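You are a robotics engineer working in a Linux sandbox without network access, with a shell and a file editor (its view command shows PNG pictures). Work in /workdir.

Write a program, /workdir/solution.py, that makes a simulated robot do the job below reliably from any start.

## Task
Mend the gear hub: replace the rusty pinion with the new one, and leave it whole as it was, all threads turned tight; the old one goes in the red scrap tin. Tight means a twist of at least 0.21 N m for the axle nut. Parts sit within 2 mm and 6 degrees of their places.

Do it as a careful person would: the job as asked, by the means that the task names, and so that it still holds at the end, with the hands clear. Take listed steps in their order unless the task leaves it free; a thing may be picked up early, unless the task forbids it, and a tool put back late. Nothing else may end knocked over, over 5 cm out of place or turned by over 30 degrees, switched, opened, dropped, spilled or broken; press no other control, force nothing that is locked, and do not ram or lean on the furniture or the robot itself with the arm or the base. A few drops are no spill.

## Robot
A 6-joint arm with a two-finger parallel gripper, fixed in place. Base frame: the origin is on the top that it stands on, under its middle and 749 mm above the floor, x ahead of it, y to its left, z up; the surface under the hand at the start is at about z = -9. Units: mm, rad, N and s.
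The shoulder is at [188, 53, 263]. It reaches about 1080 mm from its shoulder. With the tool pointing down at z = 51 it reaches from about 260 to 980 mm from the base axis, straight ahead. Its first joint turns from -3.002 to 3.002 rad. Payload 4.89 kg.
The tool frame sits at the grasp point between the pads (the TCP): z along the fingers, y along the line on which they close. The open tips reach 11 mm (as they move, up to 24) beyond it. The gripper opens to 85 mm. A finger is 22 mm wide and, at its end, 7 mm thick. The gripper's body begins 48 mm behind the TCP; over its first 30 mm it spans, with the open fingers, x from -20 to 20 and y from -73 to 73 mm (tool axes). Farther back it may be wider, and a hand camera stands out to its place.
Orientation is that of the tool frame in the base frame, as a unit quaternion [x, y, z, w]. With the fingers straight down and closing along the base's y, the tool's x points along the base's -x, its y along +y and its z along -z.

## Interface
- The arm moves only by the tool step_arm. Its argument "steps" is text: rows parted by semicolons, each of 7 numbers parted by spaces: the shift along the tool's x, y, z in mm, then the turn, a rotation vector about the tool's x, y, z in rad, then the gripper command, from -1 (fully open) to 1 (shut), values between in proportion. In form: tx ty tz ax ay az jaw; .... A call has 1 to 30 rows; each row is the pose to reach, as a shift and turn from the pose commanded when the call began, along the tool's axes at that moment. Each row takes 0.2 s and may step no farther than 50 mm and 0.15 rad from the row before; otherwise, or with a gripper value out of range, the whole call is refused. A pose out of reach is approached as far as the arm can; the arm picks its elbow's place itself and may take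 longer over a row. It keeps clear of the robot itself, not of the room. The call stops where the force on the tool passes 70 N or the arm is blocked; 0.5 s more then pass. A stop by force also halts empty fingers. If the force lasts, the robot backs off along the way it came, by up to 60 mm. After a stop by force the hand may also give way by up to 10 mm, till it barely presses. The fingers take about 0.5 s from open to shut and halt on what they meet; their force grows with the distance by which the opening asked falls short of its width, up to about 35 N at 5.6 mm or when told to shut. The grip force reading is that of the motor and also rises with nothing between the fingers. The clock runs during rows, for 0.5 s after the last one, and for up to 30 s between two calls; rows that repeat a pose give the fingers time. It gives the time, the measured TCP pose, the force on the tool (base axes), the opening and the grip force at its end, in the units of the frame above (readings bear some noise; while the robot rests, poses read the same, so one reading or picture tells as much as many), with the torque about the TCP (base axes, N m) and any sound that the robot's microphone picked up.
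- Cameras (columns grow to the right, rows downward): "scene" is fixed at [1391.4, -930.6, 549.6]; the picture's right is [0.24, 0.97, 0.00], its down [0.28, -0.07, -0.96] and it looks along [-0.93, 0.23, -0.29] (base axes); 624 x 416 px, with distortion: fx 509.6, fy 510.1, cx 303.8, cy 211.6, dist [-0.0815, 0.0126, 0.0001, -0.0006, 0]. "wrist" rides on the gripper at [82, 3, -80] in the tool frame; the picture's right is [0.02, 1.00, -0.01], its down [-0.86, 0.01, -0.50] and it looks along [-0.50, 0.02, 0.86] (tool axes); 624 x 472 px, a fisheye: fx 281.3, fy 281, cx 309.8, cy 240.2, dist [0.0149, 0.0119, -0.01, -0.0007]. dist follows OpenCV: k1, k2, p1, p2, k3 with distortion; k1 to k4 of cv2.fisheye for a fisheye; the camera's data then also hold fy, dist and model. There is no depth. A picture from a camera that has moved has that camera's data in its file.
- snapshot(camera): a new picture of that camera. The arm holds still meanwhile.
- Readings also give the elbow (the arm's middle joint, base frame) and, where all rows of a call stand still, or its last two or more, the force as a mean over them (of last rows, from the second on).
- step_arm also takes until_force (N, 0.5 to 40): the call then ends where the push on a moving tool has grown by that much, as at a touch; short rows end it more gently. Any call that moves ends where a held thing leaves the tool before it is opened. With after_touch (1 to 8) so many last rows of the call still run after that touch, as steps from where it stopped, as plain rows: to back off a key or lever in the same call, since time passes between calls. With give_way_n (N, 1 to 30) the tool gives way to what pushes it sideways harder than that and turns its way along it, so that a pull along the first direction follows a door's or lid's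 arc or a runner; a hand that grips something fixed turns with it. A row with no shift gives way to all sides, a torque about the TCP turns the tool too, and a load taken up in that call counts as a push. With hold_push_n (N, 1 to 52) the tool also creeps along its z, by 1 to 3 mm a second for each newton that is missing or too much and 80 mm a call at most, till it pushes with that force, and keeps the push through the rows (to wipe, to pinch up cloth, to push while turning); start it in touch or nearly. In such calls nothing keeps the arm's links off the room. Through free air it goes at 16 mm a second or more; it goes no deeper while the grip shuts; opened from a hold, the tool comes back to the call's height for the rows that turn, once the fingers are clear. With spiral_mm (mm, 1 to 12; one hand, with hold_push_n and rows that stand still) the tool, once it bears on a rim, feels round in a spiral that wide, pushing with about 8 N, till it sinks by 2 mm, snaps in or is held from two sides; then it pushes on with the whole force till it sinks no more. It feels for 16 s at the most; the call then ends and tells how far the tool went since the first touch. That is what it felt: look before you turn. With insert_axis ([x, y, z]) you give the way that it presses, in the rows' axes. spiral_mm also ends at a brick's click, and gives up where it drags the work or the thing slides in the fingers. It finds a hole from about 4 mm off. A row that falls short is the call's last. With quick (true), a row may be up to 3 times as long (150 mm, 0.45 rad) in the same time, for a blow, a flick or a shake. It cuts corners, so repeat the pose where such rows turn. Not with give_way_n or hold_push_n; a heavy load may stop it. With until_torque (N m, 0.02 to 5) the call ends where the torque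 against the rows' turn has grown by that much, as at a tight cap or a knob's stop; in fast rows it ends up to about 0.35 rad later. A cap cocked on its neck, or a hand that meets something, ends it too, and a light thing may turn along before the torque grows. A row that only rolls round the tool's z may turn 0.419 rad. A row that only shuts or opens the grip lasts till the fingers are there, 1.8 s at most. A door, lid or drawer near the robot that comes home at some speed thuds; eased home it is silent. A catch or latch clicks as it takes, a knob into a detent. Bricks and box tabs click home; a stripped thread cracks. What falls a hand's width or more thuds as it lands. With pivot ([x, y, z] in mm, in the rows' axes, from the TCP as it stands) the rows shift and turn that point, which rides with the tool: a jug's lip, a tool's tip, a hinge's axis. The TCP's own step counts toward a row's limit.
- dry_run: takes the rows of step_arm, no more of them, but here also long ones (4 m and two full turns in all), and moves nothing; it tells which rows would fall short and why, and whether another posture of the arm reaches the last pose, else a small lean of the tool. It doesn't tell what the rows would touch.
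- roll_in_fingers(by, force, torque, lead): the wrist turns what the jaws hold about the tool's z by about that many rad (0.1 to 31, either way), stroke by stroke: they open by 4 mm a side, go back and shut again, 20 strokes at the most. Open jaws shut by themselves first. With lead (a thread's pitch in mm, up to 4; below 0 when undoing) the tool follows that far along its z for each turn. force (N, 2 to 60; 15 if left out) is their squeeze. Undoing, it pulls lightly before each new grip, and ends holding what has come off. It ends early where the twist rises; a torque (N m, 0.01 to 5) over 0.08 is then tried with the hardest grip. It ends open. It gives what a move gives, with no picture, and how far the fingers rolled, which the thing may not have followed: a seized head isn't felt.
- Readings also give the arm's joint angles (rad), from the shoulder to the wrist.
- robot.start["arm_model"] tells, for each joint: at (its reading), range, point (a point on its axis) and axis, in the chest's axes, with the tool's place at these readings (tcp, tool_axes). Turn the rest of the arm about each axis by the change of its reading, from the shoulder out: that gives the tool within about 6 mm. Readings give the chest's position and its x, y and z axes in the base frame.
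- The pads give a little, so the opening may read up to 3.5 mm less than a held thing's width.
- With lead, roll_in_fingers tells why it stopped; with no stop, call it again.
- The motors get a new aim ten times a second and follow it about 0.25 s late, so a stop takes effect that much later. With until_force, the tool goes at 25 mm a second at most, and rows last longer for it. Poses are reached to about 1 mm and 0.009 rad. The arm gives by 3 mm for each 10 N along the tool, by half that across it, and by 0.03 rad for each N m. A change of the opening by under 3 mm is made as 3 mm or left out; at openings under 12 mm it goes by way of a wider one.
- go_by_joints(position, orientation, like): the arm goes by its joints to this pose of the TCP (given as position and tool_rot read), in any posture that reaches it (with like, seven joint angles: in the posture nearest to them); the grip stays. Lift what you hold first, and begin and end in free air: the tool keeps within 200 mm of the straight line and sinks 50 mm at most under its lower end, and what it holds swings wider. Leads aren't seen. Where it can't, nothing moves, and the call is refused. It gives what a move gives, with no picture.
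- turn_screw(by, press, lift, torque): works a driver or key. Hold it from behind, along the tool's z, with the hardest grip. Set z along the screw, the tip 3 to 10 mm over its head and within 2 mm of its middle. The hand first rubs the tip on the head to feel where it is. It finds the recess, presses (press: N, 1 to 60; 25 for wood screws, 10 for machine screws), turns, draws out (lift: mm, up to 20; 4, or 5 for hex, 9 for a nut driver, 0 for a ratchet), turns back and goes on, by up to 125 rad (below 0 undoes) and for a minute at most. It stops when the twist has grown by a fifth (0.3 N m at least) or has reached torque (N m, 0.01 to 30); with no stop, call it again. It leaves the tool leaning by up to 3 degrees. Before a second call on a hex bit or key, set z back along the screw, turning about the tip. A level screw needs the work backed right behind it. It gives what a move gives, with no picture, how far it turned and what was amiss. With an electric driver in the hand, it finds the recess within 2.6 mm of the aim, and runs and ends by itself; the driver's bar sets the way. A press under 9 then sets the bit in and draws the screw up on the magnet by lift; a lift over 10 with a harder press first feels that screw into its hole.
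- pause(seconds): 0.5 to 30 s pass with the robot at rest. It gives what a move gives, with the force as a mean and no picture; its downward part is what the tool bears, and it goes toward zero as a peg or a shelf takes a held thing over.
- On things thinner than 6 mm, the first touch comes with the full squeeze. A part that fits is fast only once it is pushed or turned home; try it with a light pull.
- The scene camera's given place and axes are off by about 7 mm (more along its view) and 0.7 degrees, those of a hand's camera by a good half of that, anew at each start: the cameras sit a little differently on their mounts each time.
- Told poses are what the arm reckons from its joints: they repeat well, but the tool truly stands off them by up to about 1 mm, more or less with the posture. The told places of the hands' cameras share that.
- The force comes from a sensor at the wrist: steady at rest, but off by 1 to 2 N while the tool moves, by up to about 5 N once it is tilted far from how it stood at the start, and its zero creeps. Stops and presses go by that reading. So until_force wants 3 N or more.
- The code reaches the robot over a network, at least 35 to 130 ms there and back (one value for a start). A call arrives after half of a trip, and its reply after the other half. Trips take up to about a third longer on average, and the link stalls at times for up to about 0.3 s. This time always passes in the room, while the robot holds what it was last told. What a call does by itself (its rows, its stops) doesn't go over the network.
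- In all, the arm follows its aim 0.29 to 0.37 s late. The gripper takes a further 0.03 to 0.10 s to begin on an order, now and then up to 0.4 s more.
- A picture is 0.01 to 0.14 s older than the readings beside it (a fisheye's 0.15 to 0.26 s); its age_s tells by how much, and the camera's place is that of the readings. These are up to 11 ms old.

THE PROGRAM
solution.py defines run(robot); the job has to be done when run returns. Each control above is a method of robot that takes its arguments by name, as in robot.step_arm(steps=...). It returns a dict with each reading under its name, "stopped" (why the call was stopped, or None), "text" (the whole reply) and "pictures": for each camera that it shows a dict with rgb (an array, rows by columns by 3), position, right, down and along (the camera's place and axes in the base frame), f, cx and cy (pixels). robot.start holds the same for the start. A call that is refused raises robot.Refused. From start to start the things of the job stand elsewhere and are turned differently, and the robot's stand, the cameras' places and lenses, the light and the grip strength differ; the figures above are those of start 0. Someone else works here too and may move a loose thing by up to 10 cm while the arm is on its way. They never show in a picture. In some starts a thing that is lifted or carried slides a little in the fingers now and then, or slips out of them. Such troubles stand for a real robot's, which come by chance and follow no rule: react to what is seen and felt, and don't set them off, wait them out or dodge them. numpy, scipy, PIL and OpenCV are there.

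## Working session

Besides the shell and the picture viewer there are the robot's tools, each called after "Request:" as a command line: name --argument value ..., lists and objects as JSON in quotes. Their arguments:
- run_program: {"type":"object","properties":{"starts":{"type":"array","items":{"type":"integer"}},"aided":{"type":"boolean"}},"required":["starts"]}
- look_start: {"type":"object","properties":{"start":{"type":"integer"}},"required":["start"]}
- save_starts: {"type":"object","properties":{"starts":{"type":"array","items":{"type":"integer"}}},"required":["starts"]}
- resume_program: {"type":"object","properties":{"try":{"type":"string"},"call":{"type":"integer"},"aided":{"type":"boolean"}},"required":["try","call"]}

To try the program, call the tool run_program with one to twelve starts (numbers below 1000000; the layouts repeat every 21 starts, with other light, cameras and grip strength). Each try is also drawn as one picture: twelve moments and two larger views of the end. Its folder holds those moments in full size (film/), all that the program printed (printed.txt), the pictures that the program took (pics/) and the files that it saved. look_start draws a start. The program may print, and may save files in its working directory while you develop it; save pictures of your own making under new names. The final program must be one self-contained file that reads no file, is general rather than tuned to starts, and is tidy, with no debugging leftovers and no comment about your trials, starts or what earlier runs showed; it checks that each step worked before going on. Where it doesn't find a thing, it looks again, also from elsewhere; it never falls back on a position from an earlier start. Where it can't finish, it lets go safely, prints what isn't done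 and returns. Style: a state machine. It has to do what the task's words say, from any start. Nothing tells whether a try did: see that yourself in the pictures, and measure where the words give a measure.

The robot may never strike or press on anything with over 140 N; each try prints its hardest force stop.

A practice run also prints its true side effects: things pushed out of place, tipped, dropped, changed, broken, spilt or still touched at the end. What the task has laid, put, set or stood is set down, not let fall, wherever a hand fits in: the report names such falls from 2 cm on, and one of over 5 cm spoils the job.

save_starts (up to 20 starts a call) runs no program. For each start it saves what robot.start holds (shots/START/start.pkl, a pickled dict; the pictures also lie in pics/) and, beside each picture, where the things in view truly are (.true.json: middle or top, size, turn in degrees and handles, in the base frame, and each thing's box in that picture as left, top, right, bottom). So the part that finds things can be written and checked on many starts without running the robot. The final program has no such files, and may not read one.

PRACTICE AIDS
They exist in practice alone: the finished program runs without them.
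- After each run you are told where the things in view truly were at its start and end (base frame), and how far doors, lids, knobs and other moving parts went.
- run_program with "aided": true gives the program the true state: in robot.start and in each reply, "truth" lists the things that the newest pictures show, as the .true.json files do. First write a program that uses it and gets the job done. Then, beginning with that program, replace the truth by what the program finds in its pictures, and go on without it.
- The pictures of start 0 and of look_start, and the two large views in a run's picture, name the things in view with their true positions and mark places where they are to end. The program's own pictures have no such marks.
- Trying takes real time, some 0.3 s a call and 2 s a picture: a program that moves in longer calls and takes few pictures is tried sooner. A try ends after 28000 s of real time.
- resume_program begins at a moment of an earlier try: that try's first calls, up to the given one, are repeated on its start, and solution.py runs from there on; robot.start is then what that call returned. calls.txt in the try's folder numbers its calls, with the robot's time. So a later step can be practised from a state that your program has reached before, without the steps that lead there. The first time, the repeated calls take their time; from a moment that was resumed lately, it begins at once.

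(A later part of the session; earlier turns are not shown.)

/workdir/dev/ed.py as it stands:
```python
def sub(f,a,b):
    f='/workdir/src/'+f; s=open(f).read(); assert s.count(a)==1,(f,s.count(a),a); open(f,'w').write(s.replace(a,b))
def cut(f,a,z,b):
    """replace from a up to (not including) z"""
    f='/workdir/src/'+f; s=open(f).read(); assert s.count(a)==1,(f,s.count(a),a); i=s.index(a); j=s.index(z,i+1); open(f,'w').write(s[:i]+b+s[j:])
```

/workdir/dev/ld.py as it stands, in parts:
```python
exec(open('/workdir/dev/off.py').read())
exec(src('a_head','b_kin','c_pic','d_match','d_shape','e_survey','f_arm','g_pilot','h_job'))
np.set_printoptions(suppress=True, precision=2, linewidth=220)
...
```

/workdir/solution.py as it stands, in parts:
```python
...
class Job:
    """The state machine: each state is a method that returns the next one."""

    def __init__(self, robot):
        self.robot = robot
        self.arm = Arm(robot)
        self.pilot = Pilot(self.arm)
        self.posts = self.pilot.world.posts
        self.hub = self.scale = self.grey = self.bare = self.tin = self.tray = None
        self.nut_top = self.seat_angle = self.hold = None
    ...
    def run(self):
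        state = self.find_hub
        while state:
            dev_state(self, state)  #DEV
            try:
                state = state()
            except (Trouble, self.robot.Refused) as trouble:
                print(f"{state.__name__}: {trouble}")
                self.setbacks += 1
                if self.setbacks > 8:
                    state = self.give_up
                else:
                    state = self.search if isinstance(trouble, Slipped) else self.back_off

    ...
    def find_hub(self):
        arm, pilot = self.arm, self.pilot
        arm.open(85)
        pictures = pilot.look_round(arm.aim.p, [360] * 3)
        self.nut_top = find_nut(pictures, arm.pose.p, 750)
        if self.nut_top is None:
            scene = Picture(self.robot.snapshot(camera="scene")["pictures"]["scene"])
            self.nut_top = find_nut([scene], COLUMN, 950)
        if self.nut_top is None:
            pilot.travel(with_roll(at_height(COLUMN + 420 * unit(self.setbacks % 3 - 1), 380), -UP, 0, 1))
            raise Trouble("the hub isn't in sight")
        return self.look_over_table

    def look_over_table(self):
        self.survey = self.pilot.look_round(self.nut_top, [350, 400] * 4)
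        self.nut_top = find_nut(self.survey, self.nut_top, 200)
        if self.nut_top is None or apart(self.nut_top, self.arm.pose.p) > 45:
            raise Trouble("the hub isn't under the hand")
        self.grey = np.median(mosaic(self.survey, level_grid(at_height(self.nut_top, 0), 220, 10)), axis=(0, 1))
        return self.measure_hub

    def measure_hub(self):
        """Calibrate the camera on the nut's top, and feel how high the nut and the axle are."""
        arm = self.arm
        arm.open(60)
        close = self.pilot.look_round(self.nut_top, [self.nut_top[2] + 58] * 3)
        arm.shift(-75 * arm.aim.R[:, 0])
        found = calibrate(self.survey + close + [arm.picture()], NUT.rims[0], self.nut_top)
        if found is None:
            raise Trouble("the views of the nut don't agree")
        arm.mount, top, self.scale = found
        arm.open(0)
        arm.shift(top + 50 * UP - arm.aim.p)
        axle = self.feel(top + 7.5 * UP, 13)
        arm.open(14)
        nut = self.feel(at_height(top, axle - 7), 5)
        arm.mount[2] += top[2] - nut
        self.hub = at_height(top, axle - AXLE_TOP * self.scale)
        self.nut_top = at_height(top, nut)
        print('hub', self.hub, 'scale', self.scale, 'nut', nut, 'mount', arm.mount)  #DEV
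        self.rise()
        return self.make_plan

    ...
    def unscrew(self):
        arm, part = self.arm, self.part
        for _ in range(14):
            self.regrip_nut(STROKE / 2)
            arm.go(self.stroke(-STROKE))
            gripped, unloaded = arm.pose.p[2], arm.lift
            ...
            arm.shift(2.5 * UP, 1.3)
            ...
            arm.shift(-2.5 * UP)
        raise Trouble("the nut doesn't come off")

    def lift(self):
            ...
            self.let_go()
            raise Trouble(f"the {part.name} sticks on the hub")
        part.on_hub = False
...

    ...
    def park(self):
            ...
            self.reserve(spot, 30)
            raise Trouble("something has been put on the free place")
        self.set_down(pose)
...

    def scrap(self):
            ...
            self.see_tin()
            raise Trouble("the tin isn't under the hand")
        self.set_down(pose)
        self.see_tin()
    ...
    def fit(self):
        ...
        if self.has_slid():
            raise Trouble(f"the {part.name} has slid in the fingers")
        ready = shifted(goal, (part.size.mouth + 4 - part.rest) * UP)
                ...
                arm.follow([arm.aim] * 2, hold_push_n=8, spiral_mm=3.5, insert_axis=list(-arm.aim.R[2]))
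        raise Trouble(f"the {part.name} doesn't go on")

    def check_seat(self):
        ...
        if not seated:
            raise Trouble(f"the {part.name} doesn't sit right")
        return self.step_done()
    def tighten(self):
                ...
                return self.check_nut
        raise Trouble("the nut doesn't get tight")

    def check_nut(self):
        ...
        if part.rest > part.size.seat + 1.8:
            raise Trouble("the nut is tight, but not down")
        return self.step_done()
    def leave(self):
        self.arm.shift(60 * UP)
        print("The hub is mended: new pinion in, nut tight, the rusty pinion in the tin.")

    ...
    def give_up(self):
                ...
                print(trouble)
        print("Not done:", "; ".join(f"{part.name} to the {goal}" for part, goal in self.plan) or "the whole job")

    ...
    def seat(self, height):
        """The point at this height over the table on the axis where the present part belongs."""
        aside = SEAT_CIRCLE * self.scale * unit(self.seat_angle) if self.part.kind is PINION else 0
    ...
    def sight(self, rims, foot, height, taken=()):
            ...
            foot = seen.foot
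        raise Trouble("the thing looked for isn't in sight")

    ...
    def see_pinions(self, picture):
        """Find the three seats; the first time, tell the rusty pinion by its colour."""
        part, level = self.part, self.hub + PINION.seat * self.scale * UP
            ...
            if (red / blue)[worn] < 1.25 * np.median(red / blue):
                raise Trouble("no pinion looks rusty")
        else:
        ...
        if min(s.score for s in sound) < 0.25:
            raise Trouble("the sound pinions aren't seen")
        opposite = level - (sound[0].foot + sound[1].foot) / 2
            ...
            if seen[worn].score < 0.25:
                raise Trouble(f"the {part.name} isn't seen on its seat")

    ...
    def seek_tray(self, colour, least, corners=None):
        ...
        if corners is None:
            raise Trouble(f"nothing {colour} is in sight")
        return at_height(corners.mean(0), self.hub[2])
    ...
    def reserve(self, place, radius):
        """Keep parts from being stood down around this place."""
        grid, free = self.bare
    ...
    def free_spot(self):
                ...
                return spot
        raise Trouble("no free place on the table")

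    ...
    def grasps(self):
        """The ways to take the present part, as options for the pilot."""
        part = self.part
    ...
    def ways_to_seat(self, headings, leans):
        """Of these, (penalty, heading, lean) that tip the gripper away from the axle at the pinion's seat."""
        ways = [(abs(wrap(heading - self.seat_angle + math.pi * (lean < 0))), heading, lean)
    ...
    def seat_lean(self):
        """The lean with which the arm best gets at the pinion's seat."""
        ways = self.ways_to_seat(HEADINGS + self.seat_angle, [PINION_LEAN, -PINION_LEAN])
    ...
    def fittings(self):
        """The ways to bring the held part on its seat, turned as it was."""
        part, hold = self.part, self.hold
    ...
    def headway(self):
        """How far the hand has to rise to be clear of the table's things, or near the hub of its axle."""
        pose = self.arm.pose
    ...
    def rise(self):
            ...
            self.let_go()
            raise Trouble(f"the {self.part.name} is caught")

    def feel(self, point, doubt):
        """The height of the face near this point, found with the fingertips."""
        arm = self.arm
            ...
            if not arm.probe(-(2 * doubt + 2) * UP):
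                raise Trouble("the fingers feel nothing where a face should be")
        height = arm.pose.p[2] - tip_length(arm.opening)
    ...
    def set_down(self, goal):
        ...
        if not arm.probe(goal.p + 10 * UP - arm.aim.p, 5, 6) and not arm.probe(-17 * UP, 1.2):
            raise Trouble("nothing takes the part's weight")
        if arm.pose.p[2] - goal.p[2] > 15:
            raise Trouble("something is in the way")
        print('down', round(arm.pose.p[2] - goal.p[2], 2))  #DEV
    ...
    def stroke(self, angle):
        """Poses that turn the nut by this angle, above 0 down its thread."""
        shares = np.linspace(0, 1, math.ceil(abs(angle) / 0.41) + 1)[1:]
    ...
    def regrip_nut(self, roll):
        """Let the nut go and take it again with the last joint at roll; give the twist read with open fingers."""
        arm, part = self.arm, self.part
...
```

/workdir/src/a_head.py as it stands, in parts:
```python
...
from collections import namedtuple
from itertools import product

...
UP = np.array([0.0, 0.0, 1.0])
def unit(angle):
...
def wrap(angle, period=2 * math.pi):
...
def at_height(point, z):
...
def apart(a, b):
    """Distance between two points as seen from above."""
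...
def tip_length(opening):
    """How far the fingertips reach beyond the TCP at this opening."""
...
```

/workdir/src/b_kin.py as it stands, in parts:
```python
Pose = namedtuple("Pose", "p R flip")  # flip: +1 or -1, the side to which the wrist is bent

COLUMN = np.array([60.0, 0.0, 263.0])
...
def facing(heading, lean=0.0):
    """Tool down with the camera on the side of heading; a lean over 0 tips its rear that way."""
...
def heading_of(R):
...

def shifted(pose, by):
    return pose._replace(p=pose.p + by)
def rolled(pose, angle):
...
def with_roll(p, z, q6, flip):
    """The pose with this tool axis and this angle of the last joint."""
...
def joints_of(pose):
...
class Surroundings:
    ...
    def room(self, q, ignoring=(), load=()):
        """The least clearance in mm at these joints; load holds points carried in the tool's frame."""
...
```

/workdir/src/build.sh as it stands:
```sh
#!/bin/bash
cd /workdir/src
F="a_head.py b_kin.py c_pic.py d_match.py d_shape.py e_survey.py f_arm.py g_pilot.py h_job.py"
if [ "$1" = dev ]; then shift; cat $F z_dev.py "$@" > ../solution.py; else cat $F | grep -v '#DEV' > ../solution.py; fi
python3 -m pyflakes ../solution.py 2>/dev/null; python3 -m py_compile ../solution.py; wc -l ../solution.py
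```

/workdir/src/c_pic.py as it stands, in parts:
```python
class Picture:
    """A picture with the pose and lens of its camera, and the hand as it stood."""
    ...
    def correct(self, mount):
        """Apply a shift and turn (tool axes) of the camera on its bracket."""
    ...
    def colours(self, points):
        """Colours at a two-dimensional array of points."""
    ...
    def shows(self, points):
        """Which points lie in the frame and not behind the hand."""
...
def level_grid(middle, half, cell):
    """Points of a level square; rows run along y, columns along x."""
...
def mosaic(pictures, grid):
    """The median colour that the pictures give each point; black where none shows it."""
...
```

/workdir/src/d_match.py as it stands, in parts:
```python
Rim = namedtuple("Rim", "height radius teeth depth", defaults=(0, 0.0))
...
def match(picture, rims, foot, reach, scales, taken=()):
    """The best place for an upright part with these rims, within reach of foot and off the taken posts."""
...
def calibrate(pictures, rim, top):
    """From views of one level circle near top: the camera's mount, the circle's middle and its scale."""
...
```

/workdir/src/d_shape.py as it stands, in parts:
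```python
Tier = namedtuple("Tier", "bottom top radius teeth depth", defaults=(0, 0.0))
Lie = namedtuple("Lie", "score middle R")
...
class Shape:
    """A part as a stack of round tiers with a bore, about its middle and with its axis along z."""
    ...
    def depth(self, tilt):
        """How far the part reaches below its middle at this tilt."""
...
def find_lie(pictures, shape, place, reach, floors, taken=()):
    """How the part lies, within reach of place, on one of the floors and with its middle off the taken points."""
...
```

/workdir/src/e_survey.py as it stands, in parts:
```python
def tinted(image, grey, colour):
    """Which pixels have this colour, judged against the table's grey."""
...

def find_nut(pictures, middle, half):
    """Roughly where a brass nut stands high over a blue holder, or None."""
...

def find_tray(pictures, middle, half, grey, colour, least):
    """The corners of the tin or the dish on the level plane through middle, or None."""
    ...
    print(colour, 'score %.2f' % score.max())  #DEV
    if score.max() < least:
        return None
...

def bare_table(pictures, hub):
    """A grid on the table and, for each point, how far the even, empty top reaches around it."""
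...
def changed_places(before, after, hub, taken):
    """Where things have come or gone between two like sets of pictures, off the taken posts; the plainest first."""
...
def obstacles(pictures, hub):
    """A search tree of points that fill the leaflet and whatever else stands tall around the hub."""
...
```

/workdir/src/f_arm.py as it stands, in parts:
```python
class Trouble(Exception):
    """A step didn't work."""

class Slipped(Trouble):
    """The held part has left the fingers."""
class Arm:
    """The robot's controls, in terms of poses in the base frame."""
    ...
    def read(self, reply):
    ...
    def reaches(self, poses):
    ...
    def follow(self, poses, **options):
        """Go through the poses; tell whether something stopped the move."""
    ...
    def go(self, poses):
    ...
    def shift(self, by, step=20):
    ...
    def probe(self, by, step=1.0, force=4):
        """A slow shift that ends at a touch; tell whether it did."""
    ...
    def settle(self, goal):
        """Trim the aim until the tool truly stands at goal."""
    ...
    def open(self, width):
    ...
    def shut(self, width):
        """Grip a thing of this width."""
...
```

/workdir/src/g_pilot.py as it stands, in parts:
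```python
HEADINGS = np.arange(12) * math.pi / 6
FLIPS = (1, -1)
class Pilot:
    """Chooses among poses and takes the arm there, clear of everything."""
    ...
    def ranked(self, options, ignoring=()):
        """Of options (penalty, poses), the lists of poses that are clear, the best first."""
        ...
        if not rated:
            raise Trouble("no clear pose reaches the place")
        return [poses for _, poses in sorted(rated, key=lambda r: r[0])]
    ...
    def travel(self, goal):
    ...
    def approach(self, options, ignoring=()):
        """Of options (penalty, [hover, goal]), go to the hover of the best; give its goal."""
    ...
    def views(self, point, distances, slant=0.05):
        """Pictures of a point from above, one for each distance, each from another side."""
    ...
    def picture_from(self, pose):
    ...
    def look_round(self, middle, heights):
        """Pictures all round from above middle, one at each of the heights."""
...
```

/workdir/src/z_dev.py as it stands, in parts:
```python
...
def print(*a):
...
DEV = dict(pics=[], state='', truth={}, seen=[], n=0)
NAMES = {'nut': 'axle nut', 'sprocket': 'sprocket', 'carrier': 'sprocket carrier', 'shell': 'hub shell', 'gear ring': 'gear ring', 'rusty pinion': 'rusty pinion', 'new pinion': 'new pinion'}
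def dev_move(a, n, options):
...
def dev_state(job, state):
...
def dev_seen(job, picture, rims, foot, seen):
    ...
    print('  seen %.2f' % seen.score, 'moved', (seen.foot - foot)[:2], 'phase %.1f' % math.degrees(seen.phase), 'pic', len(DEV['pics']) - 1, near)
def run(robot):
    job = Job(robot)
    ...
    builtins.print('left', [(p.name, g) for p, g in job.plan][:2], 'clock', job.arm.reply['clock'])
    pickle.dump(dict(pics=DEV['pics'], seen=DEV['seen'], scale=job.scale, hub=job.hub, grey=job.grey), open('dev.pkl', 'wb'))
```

```bash
cd /workdir/src && cat > g_part.py <<'E'
# Nominal sizes in mm, to be multiplied by the measured scale. seat: the height of the part's foot over
# the table when fitted; mouth: that at which it can first touch on its way there. From its foot count
# tips, where the fingertips take its width, and ledge, the face under the opened fingertips.
Size = namedtuple("Size", "seat mouth height radius width tips ledge")
Kind = namedtuple("Kind", "size rims tiers bores")
NUT = Kind(Size(101, 121, 12.3, 15.5, 29.4, 3.5, 0), [Rim(12.3, 15.17), Rim(12.3, 4.7)],
           [Tier(0, 12.3, 15.1)], (4.7, 4.7))
SPROCKET = Kind(Size(90, 103, 11, 37, 33.6, 5, 3.3), [Rim(3, 34.2, 18, 2.4)],
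                [Tier(0, 3, 34.2, 18, 2.4), Tier(3, 11, 16.8)], (10.8, 10.8))
CARRIER = Kind(Size(75, 121, 26, 22, 20.4, 17.3, 15.5), [Rim(15, 21.8), Rim(26, 10.2), Rim(26, 4.8)],
               [Tier(0, 7, 14.3), Tier(7, 15, 21.8), Tier(15, 26, 10.2)], (4.8, 4.8))
SHELL = Kind(Size(30, 66, 52, 45, 44.8, 40, 36), [Rim(32, 44.9), Rim(52, 14.8), Rim(51.5, 22.3)],
             [Tier(0, 35.5, 36.8), Tier(1, 3.5, 44.9), Tier(29.5, 32, 44.9), Tier(35.5, 52, 22.3)], (34, 14.8))
RING = Kind(Size(37, 106, 37, 33.5, 28.8, 25, 22.3), [Rim(22, 32.9), Rim(37, 14.4), Rim(37, 4.8)],
            [Tier(0, 22.3, 32.9), Tier(22.3, 37, 14.4)], (29.5, 4.8))
PINION = Kind(Size(37, 53, 16, 10, 19.4, 4.6, 0), [Rim(16, 9.2, 12, 1.0), Rim(16, 3.0)],
              [Tier(0, 16, 9.2, 12, 0.3)], (3, 3))
BARE_PLATE = [Rim(37, 32.9), Rim(30, 39.9)]
AXLE_TOP, HOLDER_TOP, SEAT_CIRCLE = 121.0, 16.5, 19.8
TRAY_FLOOR, TRAY_WALLS = 4.0, {"green": 12.0, "red": 29.0}

HAND_DEPTH = [25, 38, 55, 95, 110], [11, 14, 20, 20, 42]  # half sizes, by the distance behind the fingertips
FINGER_THICKNESS = [0, 20, 38, 55, 72], [7, 12, 24, 31, 60]


class Part:
    """One loose part: its sizes, where it rests and how it is turned."""

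    def __init__(self, name, kind, scale, on_hub=True):
        self.name, self.kind, self.on_hub = name, kind, on_hub
        self.size = Size(*scale * np.array(kind.size))
        self.shape = Shape(kind.tiers, kind.bores, scale)
        self.period = 2 * math.pi / max(1, self.shape.teeth)
        self.rest = self.size.seat
        self.foot, self.axis = None, UP
        self.turn = self.home = 0.0

    @property
    def middle(self):
        return self.foot + self.shape.depth(math.acos(self.axis[2])) * UP

    @property
    def post(self):
        return self.foot, self.size.radius, self.size.height

    def gape(self, width=None):
        return min(85, (width or self.size.width) + (8 if self.kind is PINION else 11))

    def tilt(self, heading):
        """How far its axis is tipped towards this heading."""
        return math.atan2(self.axis @ unit(heading), self.axis[2])

    def hit_by(self, points):
        along = (points - self.middle) @ self.axis
        out = np.linalg.norm(np.cross(points - self.middle, self.axis), axis=1)
        hollow = (along < self.shape.tiers[0, 1]) & (out < self.kind.bores[0] * self.shape.scale + 2.5)
        return any(((along > bottom - 1.5) & (along < top + 1.5) & (out < radius + 1) & ~hollow).any()
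                   for bottom, top, radius in self.shape.tiers)

    def grips(self):
        """Its tiers as (bottom, top, width, aside); one too wide for the fingers is taken by its wall."""
        bore = self.kind.bores[0] * self.shape.scale
        for (bottom, top, radius), tier in zip(self.shape.tiers, self.kind.tiers):
            if tier.radius < 40:
                yield bottom, top, 2 * radius + 1.5 * tier.depth, 0
            else:
                yield from ((bottom, top, radius - bore + 2, side * (radius + bore - 2) / 2) for side in (1, -1))


class Relief:
    """The heights of the known things around a place on the table, by the square millimetre."""

    def __init__(self, middle):
        self.corner = middle - [300, 300, 0]
        self.heights = np.zeros((600, 600))

    def add(self, corners, height, wall=None):
        """A block with these corners, or its wall of this thickness."""
        mask = np.zeros(self.heights.shape, np.uint8)
        outlines = [np.round(np.array(corners)[:, :2] - self.corner[:2]).astype(np.int32)]
        cv2.polylines(mask, outlines, True, 1, wall or 3)
        if not wall:
            cv2.fillPoly(mask, outlines, 1)
        np.maximum(self.heights, mask * float(height), out=self.heights)

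    def add_post(self, foot, radius, height):
        self.add([foot + radius * unit(k * math.pi / 12) for k in range(24)], foot[2] + height - self.corner[2])

    def clearance(self, points):
        columns, rows, heights = (points - self.corner).T
        return (heights - self.heights[rows.clip(0, 599).astype(int), columns.clip(0, 599).astype(int)]).min()


def hand_points(width, gape):
    """Points all over the hand as it closes from gape to width, from between the fingertips in the tool's axes."""
    points = list(product((60, 85, 105), (-22, 0, 22), [-100]))
    for back in np.r_[0:60:4, 60:170:10]:
        half = np.interp(back, *HAND_DEPTH)
        outer = min(gape / 2 + np.interp(back, *FINGER_THICKNESS), 64 + gape / 9)
        sides = np.linspace(width / 2 + 1.5 if back < 55 else 0, outer, 4)
        points += product(np.linspace(-half, half, 5), np.r_[sides, -sides], [-back])
    return np.array(points)


def odd_grasps(part, headings, relief):
    """Ways to take a part however it lies, as (penalty, fingertips, R, width); the best let it be stood upright."""
    for bottom, top, width, aside in part.grips():
        hand = hand_points(width, part.gape(width))
        contact = part.middle + np.outer(np.linspace(bottom, top, 9), part.axis)
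        for heading, lean in product(headings, np.arange(-1.05, 0.8, 0.15)):
            R = facing(heading, lean)
            if abs(R[:, 1] @ part.axis) > 0.2:
                continue
            choices = []
            for across, deep in product(range(-9, 10, 3), range(-3, 10, 3)):
                tips = contact[4] + R @ [across, aside, deep]
                x, _, z = ((contact - tips) @ R).T
                covered = np.mean((abs(x) < 9.5) & (z < -1.5)) * (top - bottom)
                if covered >= min(4.5, top - bottom):
                    choices.append((abs(across) / 3 - min(deep, 6) / 3 - min(covered, 12), tips))
            for flaw, tips in sorted(choices, key=lambda choice: choice[0]):
                points = tips + hand @ R.T
                if relief.clearance(points) > 2 and not part.hit_by(points):
                    upright = abs(wrap(lean - part.tilt(heading)))
                    yield 60 + flaw + 15 * abs(lean) + 15 * upright + 120 * max(0, upright - 0.8), tips, R, width
                    break


E
cat > h_job.py <<'E'
PINION_LEAN = 0.19  # keeps the gripper's body off the axle
PITCH, STROKE, TIGHT = 1.0, 5.8, 0.34
SURE = 0.36

# How a part sits in the hand: its middle in the tool's frame, the lean of the tool at which it is
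# upright, its turn less the tool's heading, and the width held if this isn't the grip for fitting it.
Hold = namedtuple("Hold", "middle lean turn odd_width")


class Job:
    """The state machine: each state is a method that returns the next one."""

    def __init__(self, robot):
        self.robot = robot
        self.arm = Arm(robot)
        self.pilot = Pilot(self.arm)
        self.posts = self.pilot.world.posts
        self.hub = self.scale = self.grey = self.bare = self.holder = None
        self.nut_top = self.seat_angle = self.hold = None
        self.survey, self.stack, self.plan, self.trays = [], [], [], {}
        self.setbacks = 0

    def run(self):
        state = self.find_hub
        while state:
            dev_state(self, state)  #DEV
            try:
                state = state()
            except (Trouble, self.robot.Refused) as trouble:
                print(f"{state.__name__}: {trouble}")
                self.setbacks += 1
                state = self.search if isinstance(trouble, Slipped) else self.back_off
            if self.setbacks > 14:
                self.setbacks, state = 0, self.give_up

    @property
    def part(self):
        return self.plan[0][0]

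    @property
    def goal(self):
        return self.plan[0][1]

    def step_done(self):
        self.plan.pop(0)
        self.setbacks = 0
        return self.locate if self.plan else self.leave

    # States: getting to know the place

    def find_hub(self):
        arm, pilot = self.arm, self.pilot
        arm.open(85)
        pictures = pilot.look_round(arm.aim.p, [360] * 3)
        self.nut_top = find_nut(pictures, arm.pose.p, 750)
        if self.nut_top is None:
            scene = Picture(self.robot.snapshot(camera="scene")["pictures"]["scene"])
            self.nut_top = find_nut([scene], COLUMN, 950)
        if self.nut_top is None:
            pilot.travel(with_roll(at_height(COLUMN + 420 * unit(self.setbacks % 3 - 1), 380), -UP, 0, 1))
            raise Trouble("the hub isn't in sight")
        return self.look_over_table

    def look_over_table(self):
        self.survey = self.pilot.look_round(self.nut_top, [350, 400] * 4)
        self.nut_top = find_nut(self.survey, self.nut_top, 200)
        if self.nut_top is None or apart(self.nut_top, self.arm.pose.p) > 45:
            raise Trouble("the hub isn't under the hand")
        self.grey = np.median(mosaic(self.survey, level_grid(at_height(self.nut_top, 0), 220, 10)), axis=(0, 1))
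        return self.measure_hub

    def measure_hub(self):
        """Calibrate the camera on the nut's top, and feel how high the nut and the axle are."""
        arm = self.arm
        arm.open(60)
        close = self.pilot.look_round(self.nut_top, [self.nut_top[2] + 58] * 3)
        arm.shift(-75 * arm.aim.R[:, 0])
        found = calibrate(self.survey + close + [arm.picture()], NUT.rims[0], self.nut_top)
        if found is None:
            raise Trouble("the views of the nut don't agree")
        arm.mount, top, self.scale = found
        arm.open(0)
        arm.shift(top + 50 * UP - arm.aim.p)
        axle = self.feel(top + 7.5 * UP, 13)
        arm.open(14)
        nut = self.feel(at_height(top, axle - 7), 5)
        arm.mount[2] += top[2] - nut
        self.hub = at_height(top, axle - AXLE_TOP * self.scale)
        self.nut_top = at_height(top, nut)
        print('hub', self.hub, 'scale', self.scale, 'nut', nut, 'mount', arm.mount)  #DEV
        self.rise()
        return self.make_plan

    def make_plan(self):
        survey = [picture.correct(self.arm.mount) for picture in self.survey]
        self.bare = bare_table(survey, self.hub)
        self.holder = holder_outline(survey, self.hub + HOLDER_TOP * UP, self.grey)
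        self.pilot.world.table = self.hub[2]
        self.pilot.world.fixed = obstacles(survey, self.hub)
        self.move_hub(self.hub)
        for colour in TRAY_WALLS:
            if not self.see_tray(survey, colour, self.hub, 600):
                self.seek_tray(colour)
        self.stack = [Part(name, kind, self.scale) for name, kind in
                      (("nut", NUT), ("sprocket", SPROCKET), ("carrier", CARRIER), ("shell", SHELL), ("gear ring", RING))]
        self.stack[0].rest = self.nut_top[2] - self.hub[2] - self.stack[0].size.height
        old, new = Part("rusty pinion", PINION, self.scale), Part("new pinion", PINION, self.scale, on_hub=False)
        new.foot = self.tray_floor("green")
        self.reserve(new.foot, 125)
        self.plan = ([(part, "table") for part in self.stack] + [(old, "tin")]
                     + [(part, "hub") for part in [new] + self.stack[::-1]])
        return self.locate

    # States: taking a part

    def locate(self):
        """Look at where the part is to go, and then at the part."""
        part = self.part
        self.arm.open(part.gape())
        if self.goal == "tin":
            self.see_tin()
        if part.on_hub or self.goal == "hub":
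            self.see_hub()
        if part.on_hub:
            part.foot, part.axis = self.seat(part.rest), UP
        else:
            self.see_loose()
        return self.grasp

    def grasp(self):
        arm, part = self.arm, self.part
        self.posts.pop(part.name, None)
        try:
            goal = self.pilot.approach(self.grasps(), ["hub"] if apart(part.foot, self.hub) < 130 else [])
        except NoRoom:
            if part.on_hub:
                raise
            return self.drag
        arm.open(part.gape(goal.width))
        back = (arm.aim.p - goal.p) / np.linalg.norm(arm.aim.p - goal.p)
        ready = shifted(goal, back * (24 if goal.width else part.size.height - part.size.tips + 6))
        touched = arm.probe(ready.p - arm.aim.p, 5, 8)
        if not touched:
            arm.settle(ready)
            touched = arm.probe(goal.p - ready.p, 2, 5)
        if touched:
            early = (arm.pose.p - goal.p) @ back
            if early > 4:
                raise Trouble(f"the fingers met something on their way to the {part.name}")
            goal = shifted(goal, back * (early + 1.5))
        arm.settle(goal)
        arm.shut(goal.width or part.size.width)
        self.take_hold(goal.width)
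        return self.unscrew if part.on_hub and part.kind is NUT else self.lift

    def unscrew(self):
        arm, part = self.arm, self.part
        for _ in range(14):
            self.regrip_nut(STROKE / 2)
            arm.go(self.stroke(-STROKE))
            gripped, unloaded = arm.pose.p[2], arm.lift
            part.rest = min(self.held_foot()[2] - self.hub[2], part.size.seat + 7)
            arm.shift(2.5 * UP, 1.3)
            if arm.pose.p[2] - gripped > 1.4 and unloaded - arm.lift < 3:
                return self.lift
            arm.shift(-2.5 * UP)
        raise Trouble("the nut doesn't come off")

    def lift(self):
        arm, part = self.arm, self.part
        if part.on_hub:
            if arm.probe(6 * UP, 1.5, 12) or arm.probe(self.headway() * UP, 5, 20):
                arm.probe((part.foot[2] - self.held_foot()[2]) * UP, 2, 8)
                self.let_go()
                raise Trouble(f"the {part.name} sticks on the hub")
        elif apart(part.foot, self.hub) > part.size.radius + 60:
            arm.probe(25 * UP - 25 * arm.aim.R[:, 2], 5, 20)
        elif part.foot[2] < self.hub[2] + 25:
            arm.probe(3 * UP + 30 * self.outward(part.foot), 3, 15)
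            arm.probe(45 * UP, 5, 20)
        else:
            self.rise()
        part.on_hub = False
        return self.park if self.hold.odd_width else {"table": self.park, "tin": self.scrap, "hub": self.fit}[self.goal]

    # States: putting it down

    def park(self):
        """Put the part on a free piece of the table, as upright as the grip allows."""
        part, hold, spot = self.part, self.hold, self.free_spot()
        leans = {np.clip(hold.lean, -most, most) for most in (1.06, 0.9, 0.8, 0.65)}
        pose = self.pilot.approach(self.placings(spot, HEADINGS, leans))
        picture = self.arm.picture()
        if any(self.share(picture, spot, part.size.radius + 15, colour) > 0.25 for colour in TRAY_WALLS):
            self.reserve(spot, 30)
            raise Trouble("something has been put on the free place")
        if abs(self.set_down(pose)) > 2.5 or hold.odd_width:
            return self.check_upright
        self.posts[part.name] = part.post
        return self.step_done() if self.goal == "table" else self.locate

    def check_upright(self):
        self.adopt(self.study(self.part.foot))
        if self.part.axis is not UP:
            self.setbacks += 1
            return self.grasp
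        self.posts[self.part.name] = self.part.post
        return self.step_done() if self.goal == "table" else self.locate

    def scrap(self):
        floor = self.tray_floor("red")
        pose = self.pilot.approach(self.placings(floor, HEADINGS, [self.hold.lean, -0.2, -0.5]))
        if self.share(self.arm.picture(), floor, 25, "red") < 0.8:
            raise Trouble("the tin isn't under the hand")
        self.set_down(pose)
        self.see_tin()
        if apart(floor, self.tray_floor("red")) > 30:
            raise Trouble("the tin isn't where the rusty pinion was put")
        self.posts[self.part.name] = self.part.post
        return self.step_done()

    def fit(self):
        arm, part = self.arm, self.part
        goal = self.pilot.approach(self.fittings(), ["hub"])
        if self.has_slid():
            raise Trouble(f"the {part.name} has slid in the fingers")
        ready = shifted(goal, (part.size.mouth + 4 - part.rest) * UP)
        if not arm.probe(ready.p - arm.aim.p, 5, 6):
            arm.settle(ready)
        for attempt in range(5):
            if not arm.probe((goal.p[2] - 7 - arm.pose.p[2]) * UP, 1.5, 8 if attempt else 4.5):
                break
            if arm.pose.p[2] - goal.p[2] < 3:
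                return self.tighten if part.kind is NUT else self.check_seat
            if attempt % 2:
                arm.follow([arm.aim] * 2, hold_push_n=8, spiral_mm=3.5, insert_axis=list(-arm.aim.R[2]))
        raise Trouble(f"the {part.name} doesn't go on")

    def check_seat(self):
        arm, part = self.arm, self.part
        self.let_go()
        part.on_hub = True
        if part.kind is PINION:
            self.rise()
            self.see_hub()
            seated = abs(wrap(part.turn - part.home, part.period)) < math.radians(4)
        else:
            ledge = self.seat(part.size.seat + part.size.ledge)
            seated = self.feel(at_height(arm.aim.p, ledge[2]), 4) < ledge[2] + 1.6
            self.rise()
        if not seated:
            raise Trouble(f"the {part.name} doesn't sit right")
        return self.step_done()

    def tighten(self):
        arm, part = self.arm, self.part
        part.on_hub = True
        for _ in range(16):
            part.rest = max(self.held_foot()[2] - self.hub[2], part.size.seat)
            idle = self.regrip_nut(-STROKE / 2)
            arm.shift(-1.2 * UP)
            if arm.follow(self.stroke(STROKE), until_torque=0.1):
                while arm.twist - idle < TIGHT and arm.roll < STROKE / 2:
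                    arm.go(self.stroke(0.07))
            if arm.twist - idle >= TIGHT:
                return self.check_nut
        raise Trouble("the nut doesn't get tight")

    def check_nut(self):
        part = self.part
        self.let_go()
        self.rise()
        self.arm.open(14)
        part.rest = self.feel(self.seat(part.size.seat + part.size.height), 8) - self.hub[2] - part.size.height
        self.rise()
        if part.rest > part.size.seat + 1.8:
            raise Trouble("the nut is tight, but not down")
        return self.step_done()

    def leave(self):
        self.arm.shift(60 * UP)
        print("The hub is mended: new pinion in, nut tight, the rusty pinion in the tin.")

    # States: after trouble

    def back_off(self):
        if self.hold and self.part.on_hub:
            self.let_go()
        if self.plan and not self.hold:
            self.arm.open(self.part.gape(max(self.arm.width - 5, self.part.size.width)))
        self.rise()
        if self.hold:
            return self.park
        if not self.plan:
            return self.leave if self.stack else self.find_hub
        return self.locate if self.setbacks % 2 and self.part.axis is UP or self.part.foot is None else self.search

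    def search(self):
        """Find a part that has slipped or isn't as expected: on its seat, near it or wherever the table has changed."""
        part = self.part
        self.let_go()
        self.rise()
        self.posts.pop(part.name, None)
        if apart(part.foot, self.seat(0)) < 15:
            picture = next(self.pilot.views(self.hub + 100 * UP, [150]))
            part.on_hub = match(picture, part.kind.rims[:1], self.seat(part.rest), 2, [self.scale]).score > SURE
            if part.on_hub and self.setbacks < 4:
                return self.locate
        lies = [self.study(part.foot)]
        for place in self.changes() + [self.hub] if lies[0].score < 0.45 else []:
            lies.append(self.study(place))
            if lies[-1].score > 0.45:
                break
        self.adopt(max(lies, key=by_score))
        return self.locate if part.axis is UP and not part.on_hub else self.grasp

    def drag(self):
        """With the shut fingers on its top, draw a part that can't be gripped away from what it lies against."""
        arm, part, relief = self.arm, self.part, self.relief()
        way = 30 * self.outward(part.foot)
        for colour in TRAY_WALLS:
            if apart(part.foot, self.tray_floor(colour)) < 65:
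                way = at_height(self.tray_floor(colour) - part.foot, 0)
        if np.linalg.norm(way) == 30 and apart(part.foot, self.hub) > 140:
            way *= -1
        options = []
        for heading, lean, flip in product(HEADINGS, (0, -0.3, -0.6, -0.9), FLIPS):
            R = facing(heading, lean)
            tips = 2 * part.middle - part.foot + 9 * (lean < 0) * R[:, 0]
            if relief.clearance(tips + hand_points(0, 0) @ R.T) > 2:
                top = Pose(tips - tip_length(0) * R[:, 2], R, flip)
                options.append((-40 * lean, [shifted(top, -50 * R[:, 2]), top]))
        top = self.pilot.approach(options, ["hub"])
        arm.open(0)
        if arm.probe(1.15 * (top.p - arm.aim.p), 2):
            arm.probe(way - 1.5 * UP, 3, 20)
            part.foot = part.foot + way
        arm.shift(-30 * arm.aim.R[:, 2])
        self.setbacks += 1
        return self.search

    def give_up(self):
        try:
            if self.hold:
                self.arm.probe((self.hub[2] - 5 - self.held_foot()[2]) * UP, 3, 5)
                self.let_go()
            self.rise()
        except (Trouble, self.robot.Refused) as trouble:
            print(trouble)
        print("Not done:", "; ".join(f"{part.name} to the {goal}" for part, goal in self.plan) or "the whole job")

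    # Looking

    def move_hub(self, place):
        self.hub = at_height(place, self.hub[2])
        self.posts["hub"] = (self.hub, SHELL.size.radius * self.scale, AXLE_TOP * self.scale)
        self.reserve(self.hub, 85)

    def seat(self, height):
        """The point at this height over the table on the axis where the present part belongs."""
        aside = SEAT_CIRCLE * self.scale * unit(self.seat_angle) if self.part.kind is PINION else 0
        return self.hub + aside + height * UP

    def outward(self, place):
        return unit(math.atan2(place[1] - self.hub[1], place[0] - self.hub[0]))

    def sight(self, rims, foot, height, taken=()):
        """Find an upright part at foot or, failing that, around it, and see it from straight above."""
        for _ in range(3):
            for picture in self.pilot.views(at_height(foot, height), [150, 170, 240]):
                seen = match(picture, rims, foot, 10, [self.scale])
                if seen.score < SURE:
                    seen = match(picture, rims, foot, 150, [self.scale], taken)
                dev_seen(self, picture, rims, foot, seen)  #DEV
                if seen.score > SURE:
                    break
            else:
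                break
            if apart(seen.foot, foot) < 15 and picture.place[2] - height < 230:
                return seen, picture
            foot = seen.foot
        raise Trouble("the thing looked for isn't in sight")

    def see_hub(self):
        """Find the hub's axis by its uppermost part."""
        top = next((part for part in self.stack if part.on_hub), None)
        rims = [rim for rim in top.kind.rims if rim.radius > 8] if top else BARE_PLATE
        seen, picture = self.sight(rims, self.hub + (top.rest if top else 0) * UP, self.hub[2] + 100)
        self.move_hub(seen.foot if apart(seen.foot, self.hub) > 1.5 else (seen.foot + 2 * self.hub) / 3)
        if self.part.kind is PINION:
            self.see_pinions(picture)
        elif top and top.kind is SPROCKET:
            top.turn += wrap(seen.phase - top.turn, top.period)
            top.home = top.turn if top.foot is None else top.home

    def see_pinions(self, picture):
        """Find the three seats; the first time, tell the rusty pinion by its colour."""
        part = self.part
        level = self.hub + part.size.seat * UP
        first = match(picture, PINION.rims, level, 26, [self.scale], [(level, 14, 0)]).foot - level
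        angles = math.atan2(first[1], first[0]) + np.arange(3) * 2 * math.pi / 3
        seats = [level + SEAT_CIRCLE * self.scale * unit(angle) for angle in angles]
        seen = [match(picture, PINION.rims, seat, 2, [self.scale]) for seat in seats]
        faces = np.array([[seat + part.size.height * UP + 5.5 * unit(h) for h in HEADINGS] for seat in seats])
        red, _, blue = np.median(picture.colours(faces), axis=1).T + 5
        print('seats', np.degrees(angles), np.round([s.score for s in seen], 2), np.degrees([s.phase % part.period for s in seen]).round(1), *[(s.foot - t)[:2] for s, t in zip(seen, seats)], red / blue)  #DEV
        if self.seat_angle is None:
            worn = np.argmax(red / blue)
            if (red / blue)[worn] < 1.25 * np.median(red / blue):
                raise Trouble("no pinion looks rusty")
        else:
            worn = np.argmin(abs(wrap(angles - self.seat_angle)))
        sound = seen[:worn] + seen[worn + 1:]
        if min(s.score for s in sound) < 0.25:
            raise Trouble("the sound pinions aren't seen")
        across = sound[0].foot - sound[1].foot
        self.seat_angle = angles[worn] + wrap(math.atan2(across[0], -across[1]) - angles[worn], math.pi)
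        part.home = sound[0].phase + wrap(sound[1].phase - sound[0].phase, part.period) / 2
        if part.on_hub:
            part.turn = seen[worn].phase
            if seen[worn].score < 0.25:
                raise Trouble(f"the {part.name} isn't seen on its seat")

    def see_loose(self):
        part = self.part
        others = [post for name, post in self.posts.items() if name != part.name]
        seen, picture = self.sight(part.kind.rims, part.foot, part.foot[2] + part.size.height + 15, others)
        around = np.array([[seen.foot + (part.size.radius + 6) * unit(h) for h in HEADINGS]])
        tray = next((c for c in TRAY_WALLS if tinted(picture.colours(around), self.grey, c).mean() > 0.5), None)
        if tray:
            self.see_tray([picture], tray, seen.foot, 130)
        if apart(seen.foot, part.foot) > 40:
            floor = self.hub[2] + (TRAY_FLOOR if tray else 0)
            seen = match(picture, part.kind.rims, at_height(seen.foot, floor), 10, [self.scale])
        part.foot, part.axis = seen.foot, UP
        if part.shape.teeth:
            part.turn += wrap(seen.phase - part.turn, part.period)

    def tray_floor(self, colour):
        return at_height(self.trays[colour].mean(0), self.hub[2] + TRAY_FLOOR)

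    def see_tray(self, pictures, colour, middle, half):
        """Note where the pictures show the tin or the dish; tell whether they do."""
        corners = find_tray(pictures, at_height(middle, self.hub[2] + 0.75 * TRAY_WALLS[colour]), half, self.grey, colour)
        if corners is not None:
            self.trays[colour] = corners
            self.reserve(self.tray_floor(colour), 70)
        return corners is not None

    def seek_tray(self, colour):
        """Look for the tin or the dish all round the hub."""
        for heading in HEADINGS[::2]:
            place = self.hub + 240 * unit(heading)
            with suppress(NoRoom):
                if self.see_tray(list(self.pilot.views(place, [320])), colour, place, 350):
                    return
        raise Trouble(f"nothing {colour} is in sight")

    def see_tin(self):
        for _ in range(3):
            place = self.tray_floor("red")
            if not any(self.see_tray([picture], "red", place, 260) for picture in self.pilot.views(place, [250, 320])):
                self.seek_tray("red")
            if apart(place, self.tray_floor("red")) < 15:
                break

    def share(self, picture, place, half, colour):
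        """How much of what the picture shows around this place has this colour."""
        around = level_grid(place, half, 2)
        shown = picture.shows(around)
        print('share', colour, ((tinted(picture.colours(around), self.grey, colour) * shown).sum() / max(1, shown.sum())).round(2))  #DEV
        return (tinted(picture.colours(around), self.grey, colour) * shown).sum() / max(1, shown.sum())

    def has_slid(self):
        kind = self.part.kind
        top = [rim for rim in kind.rims if rim.height > kind.size.height - 1] or [Rim(11, 10.8), Rim(11, 16.7)]
        seen = match(self.arm.picture(), top, self.held_foot(), 8, [self.scale])
        print('in hand', self.part.name, round(seen.score, 2), self.arm.pose.R.T @ (seen.foot - self.held_foot()), np.degrees(wrap(seen.phase - self.hold.turn - heading_of(self.arm.pose.R), self.part.period)).round(1))  #DEV
        return apart(seen.foot, self.held_foot()) > 25

    def changes(self):
        """Survey the table again; give the places where something unknown has come or gone."""
        self.arm.open(85)
        pictures = [self.pilot.picture_from(picture.hand) for picture in self.survey]
        for colour in TRAY_WALLS:
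            self.see_tray(pictures, colour, self.hub, 600)
        return changed_places(self.survey, pictures, self.hub, self.posts.values())

    def study(self, place):
        """The likeliest lie of the present part near this place, from four sides."""
        shape, fitted = self.part.shape, self.fitted_posts()
        taken = [foot + height / 2 * UP for foot, _, height in fitted + list(self.posts.values())]
        self.arm.open(85)
        for _ in range(2):
            at_hub = apart(place, self.hub) < 45
            floors = {HOLDER_TOP, self.part.rest} | {foot[2] + h - self.hub[2] for foot, _, h in fitted} if at_hub else {2, HOLDER_TOP}
            place = at_height(place, self.hub[2] + (70 if at_hub else 15))
            try:
                pictures = list(self.pilot.views(place, [145 + shape.radius] * 4, 0.42))
            except NoRoom:
                return Lie(0, place, np.eye(3))
            lie = find_lie(pictures, shape, place, 50 if at_hub else 20 + shape.radius, self.hub[2] + np.array([*floors]), taken)
            dev_lie(self, place, lie)  #DEV
            if apart(lie.middle, place) < 25 or lie.score < 0.1:
                break
            place = lie.middle
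        return lie._replace(score=lie.score - 0.1 * at_hub)

    def adopt(self, lie):
        """Take this as the way the present part lies."""
        part = self.part
        if lie.score < 0.2:
            raise Trouble(f"the {part.name} isn't in sight")
        axis = lie.R[:, 2] * (-1 if len(part.kind.tiers) == 1 and lie.R[2, 2] < 0 else 1)
        part.on_hub = apart(lie.middle, self.seat(0)) < 5 and axis[2] > 0.98
        part.axis = UP if axis[2] > 0.993 or part.on_hub else -UP if axis[2] < -0.998 else axis
        part.foot = lie.middle - part.shape.depth(math.acos(part.axis[2])) * UP

    def fitted_posts(self):
        """The tiers of all that is on the hub but the present part, as posts."""
        posts = [(self.hub, rim.radius * self.scale, rim.height * self.scale) for rim in BARE_PLATE]
        for part in self.stack:
            if part.on_hub and part is not self.part:
                middle = self.hub + (part.rest + part.size.height / 2) * UP
                posts += [(middle + bottom * UP, radius + 1, top - bottom) for bottom, top, radius in part.shape.tiers]
        size = Size(*self.scale * np.array(PINION.size))
        if self.part.kind is not PINION:
            return posts + [(self.hub + size.seat * UP, 3 * size.radius, size.height)]
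        seats = [SEAT_CIRCLE * self.scale * unit(self.seat_angle + side * 2 * math.pi / 3) for side in (1, -1)]
        return posts + [(self.hub + seat + size.seat * UP, size.radius, size.height) for seat in seats]

    def relief(self):
        relief = Relief(at_height(self.part.foot, self.hub[2]))
        relief.add(self.holder + self.hub[:2], HOLDER_TOP * self.scale)
        relief.add_post(self.hub, 9, AXLE_TOP * self.scale)
        for post in self.fitted_posts() + [post for name, post in self.posts.items() if name != "hub"]:
            relief.add_post(*post)
        for colour, corners in self.trays.items():
            relief.add(corners, TRAY_FLOOR)
            relief.add(corners + 0.07 * (corners.mean(0) - corners), TRAY_WALLS[colour], 9)
        return relief

    # Choosing poses

    def reserve(self, place, radius):
        """Keep parts from being stood down around this place."""
        grid, free = self.bare
        np.minimum(free, np.linalg.norm((grid - place)[..., :2], axis=-1) - radius, out=free)

    def free_spot(self):
        """A bare place near the hand, with room for the arm above it and for the part to topple."""
        grid, free = (a[::6, ::6] for a in self.bare)
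        girth = self.part.size.radius * (1.8 if abs(self.hold.lean) > 1.1 else 1)
        spare = free - girth - 20
        for foot, radius, _ in self.posts.values():
            spare = np.minimum(spare, np.linalg.norm((grid - foot)[..., :2], axis=-1) - radius - girth - 45)
        spots = grid[spare > 0]
        ways = [np.linalg.norm((spots - end)[:, :2], axis=1) for end in (self.hub, self.arm.pose.p)]
        for spot in spots[np.argsort(np.mean(ways, axis=0) - np.minimum(free[spare > 0], girth + 35))]:
            rooms = [self.pilot.room([Pose(spot + z * UP, facing(h), self.arm.pose.flip) for z in (28, 100, 180)])
                     for h in HEADINGS[::2]]
            if np.median(rooms) > 28:
                return spot
        raise Trouble("no free place on the table")

    def grasps(self):
        """The ways to take the present part, as options for the pilot."""
        part, relief = self.part, self.relief()
        headings, ways = HEADINGS, [(0, heading, 0) for heading in HEADINGS]
        if part.axis is not UP:
            headings, ways = HEADINGS + math.atan2(part.axis[1], part.axis[0]), []
        elif part.kind is PINION and part.on_hub:
            ways = self.ways_to_seat(HEADINGS + self.seat_angle, [PINION_LEAN, -PINION_LEAN])
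        elif part.kind is PINION:
            headings = HEADINGS + self.seat_angle + part.turn - part.home
            ways = product([0], headings, [self.seat_lean()])
        grasps = [] if part.on_hub else list(odd_grasps(part, np.r_[headings, headings + math.pi / 12], relief))
        hand = hand_points(part.size.width, part.gape())
        for penalty, heading, lean in ways:
            R, tips = facing(heading, lean), part.foot + part.size.tips * UP - 6 * lean * unit(heading)
            if part.on_hub or relief.clearance(tips + hand @ R.T) > 0.5:
                grasps.append((penalty, tips, R, None))
        for (penalty, tips, R, width), flip in product(grasps, FLIPS):
            goal = Pose(tips - tip_length(width or part.size.width) * R[:, 2], R, flip, width)
            hover = shifted(goal, (self.clear_height() - tips[2]) * UP if part.on_hub else -58 * R[:, 2])
            if self.goal == "hub" and part.kind not in (NUT, PINION):
                roll = joints_of(Pose(self.hub + 120 * UP, facing(heading_of(R) + part.home - part.turn), flip))[5]
                penalty += 40 * (abs(roll) > 2.7) + 6 * abs(roll - joints_of(goal)[5]) if width is None else 60
            yield penalty, [hover, goal]

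    def ways_to_seat(self, headings, leans):
        """Of these, (penalty, heading, lean) that tip the gripper away from the axle at the pinion's seat."""
        ways = [(abs(wrap(heading - self.seat_angle + math.pi * (lean < 0))), heading, lean)
                for heading, lean in product(headings, leans)]
        return [(60 * askew + 25 * (lean < 0), heading, lean) for askew, heading, lean in ways if askew < 0.28]

    def seat_lean(self):
        """The lean with which the arm best gets at the pinion's seat."""
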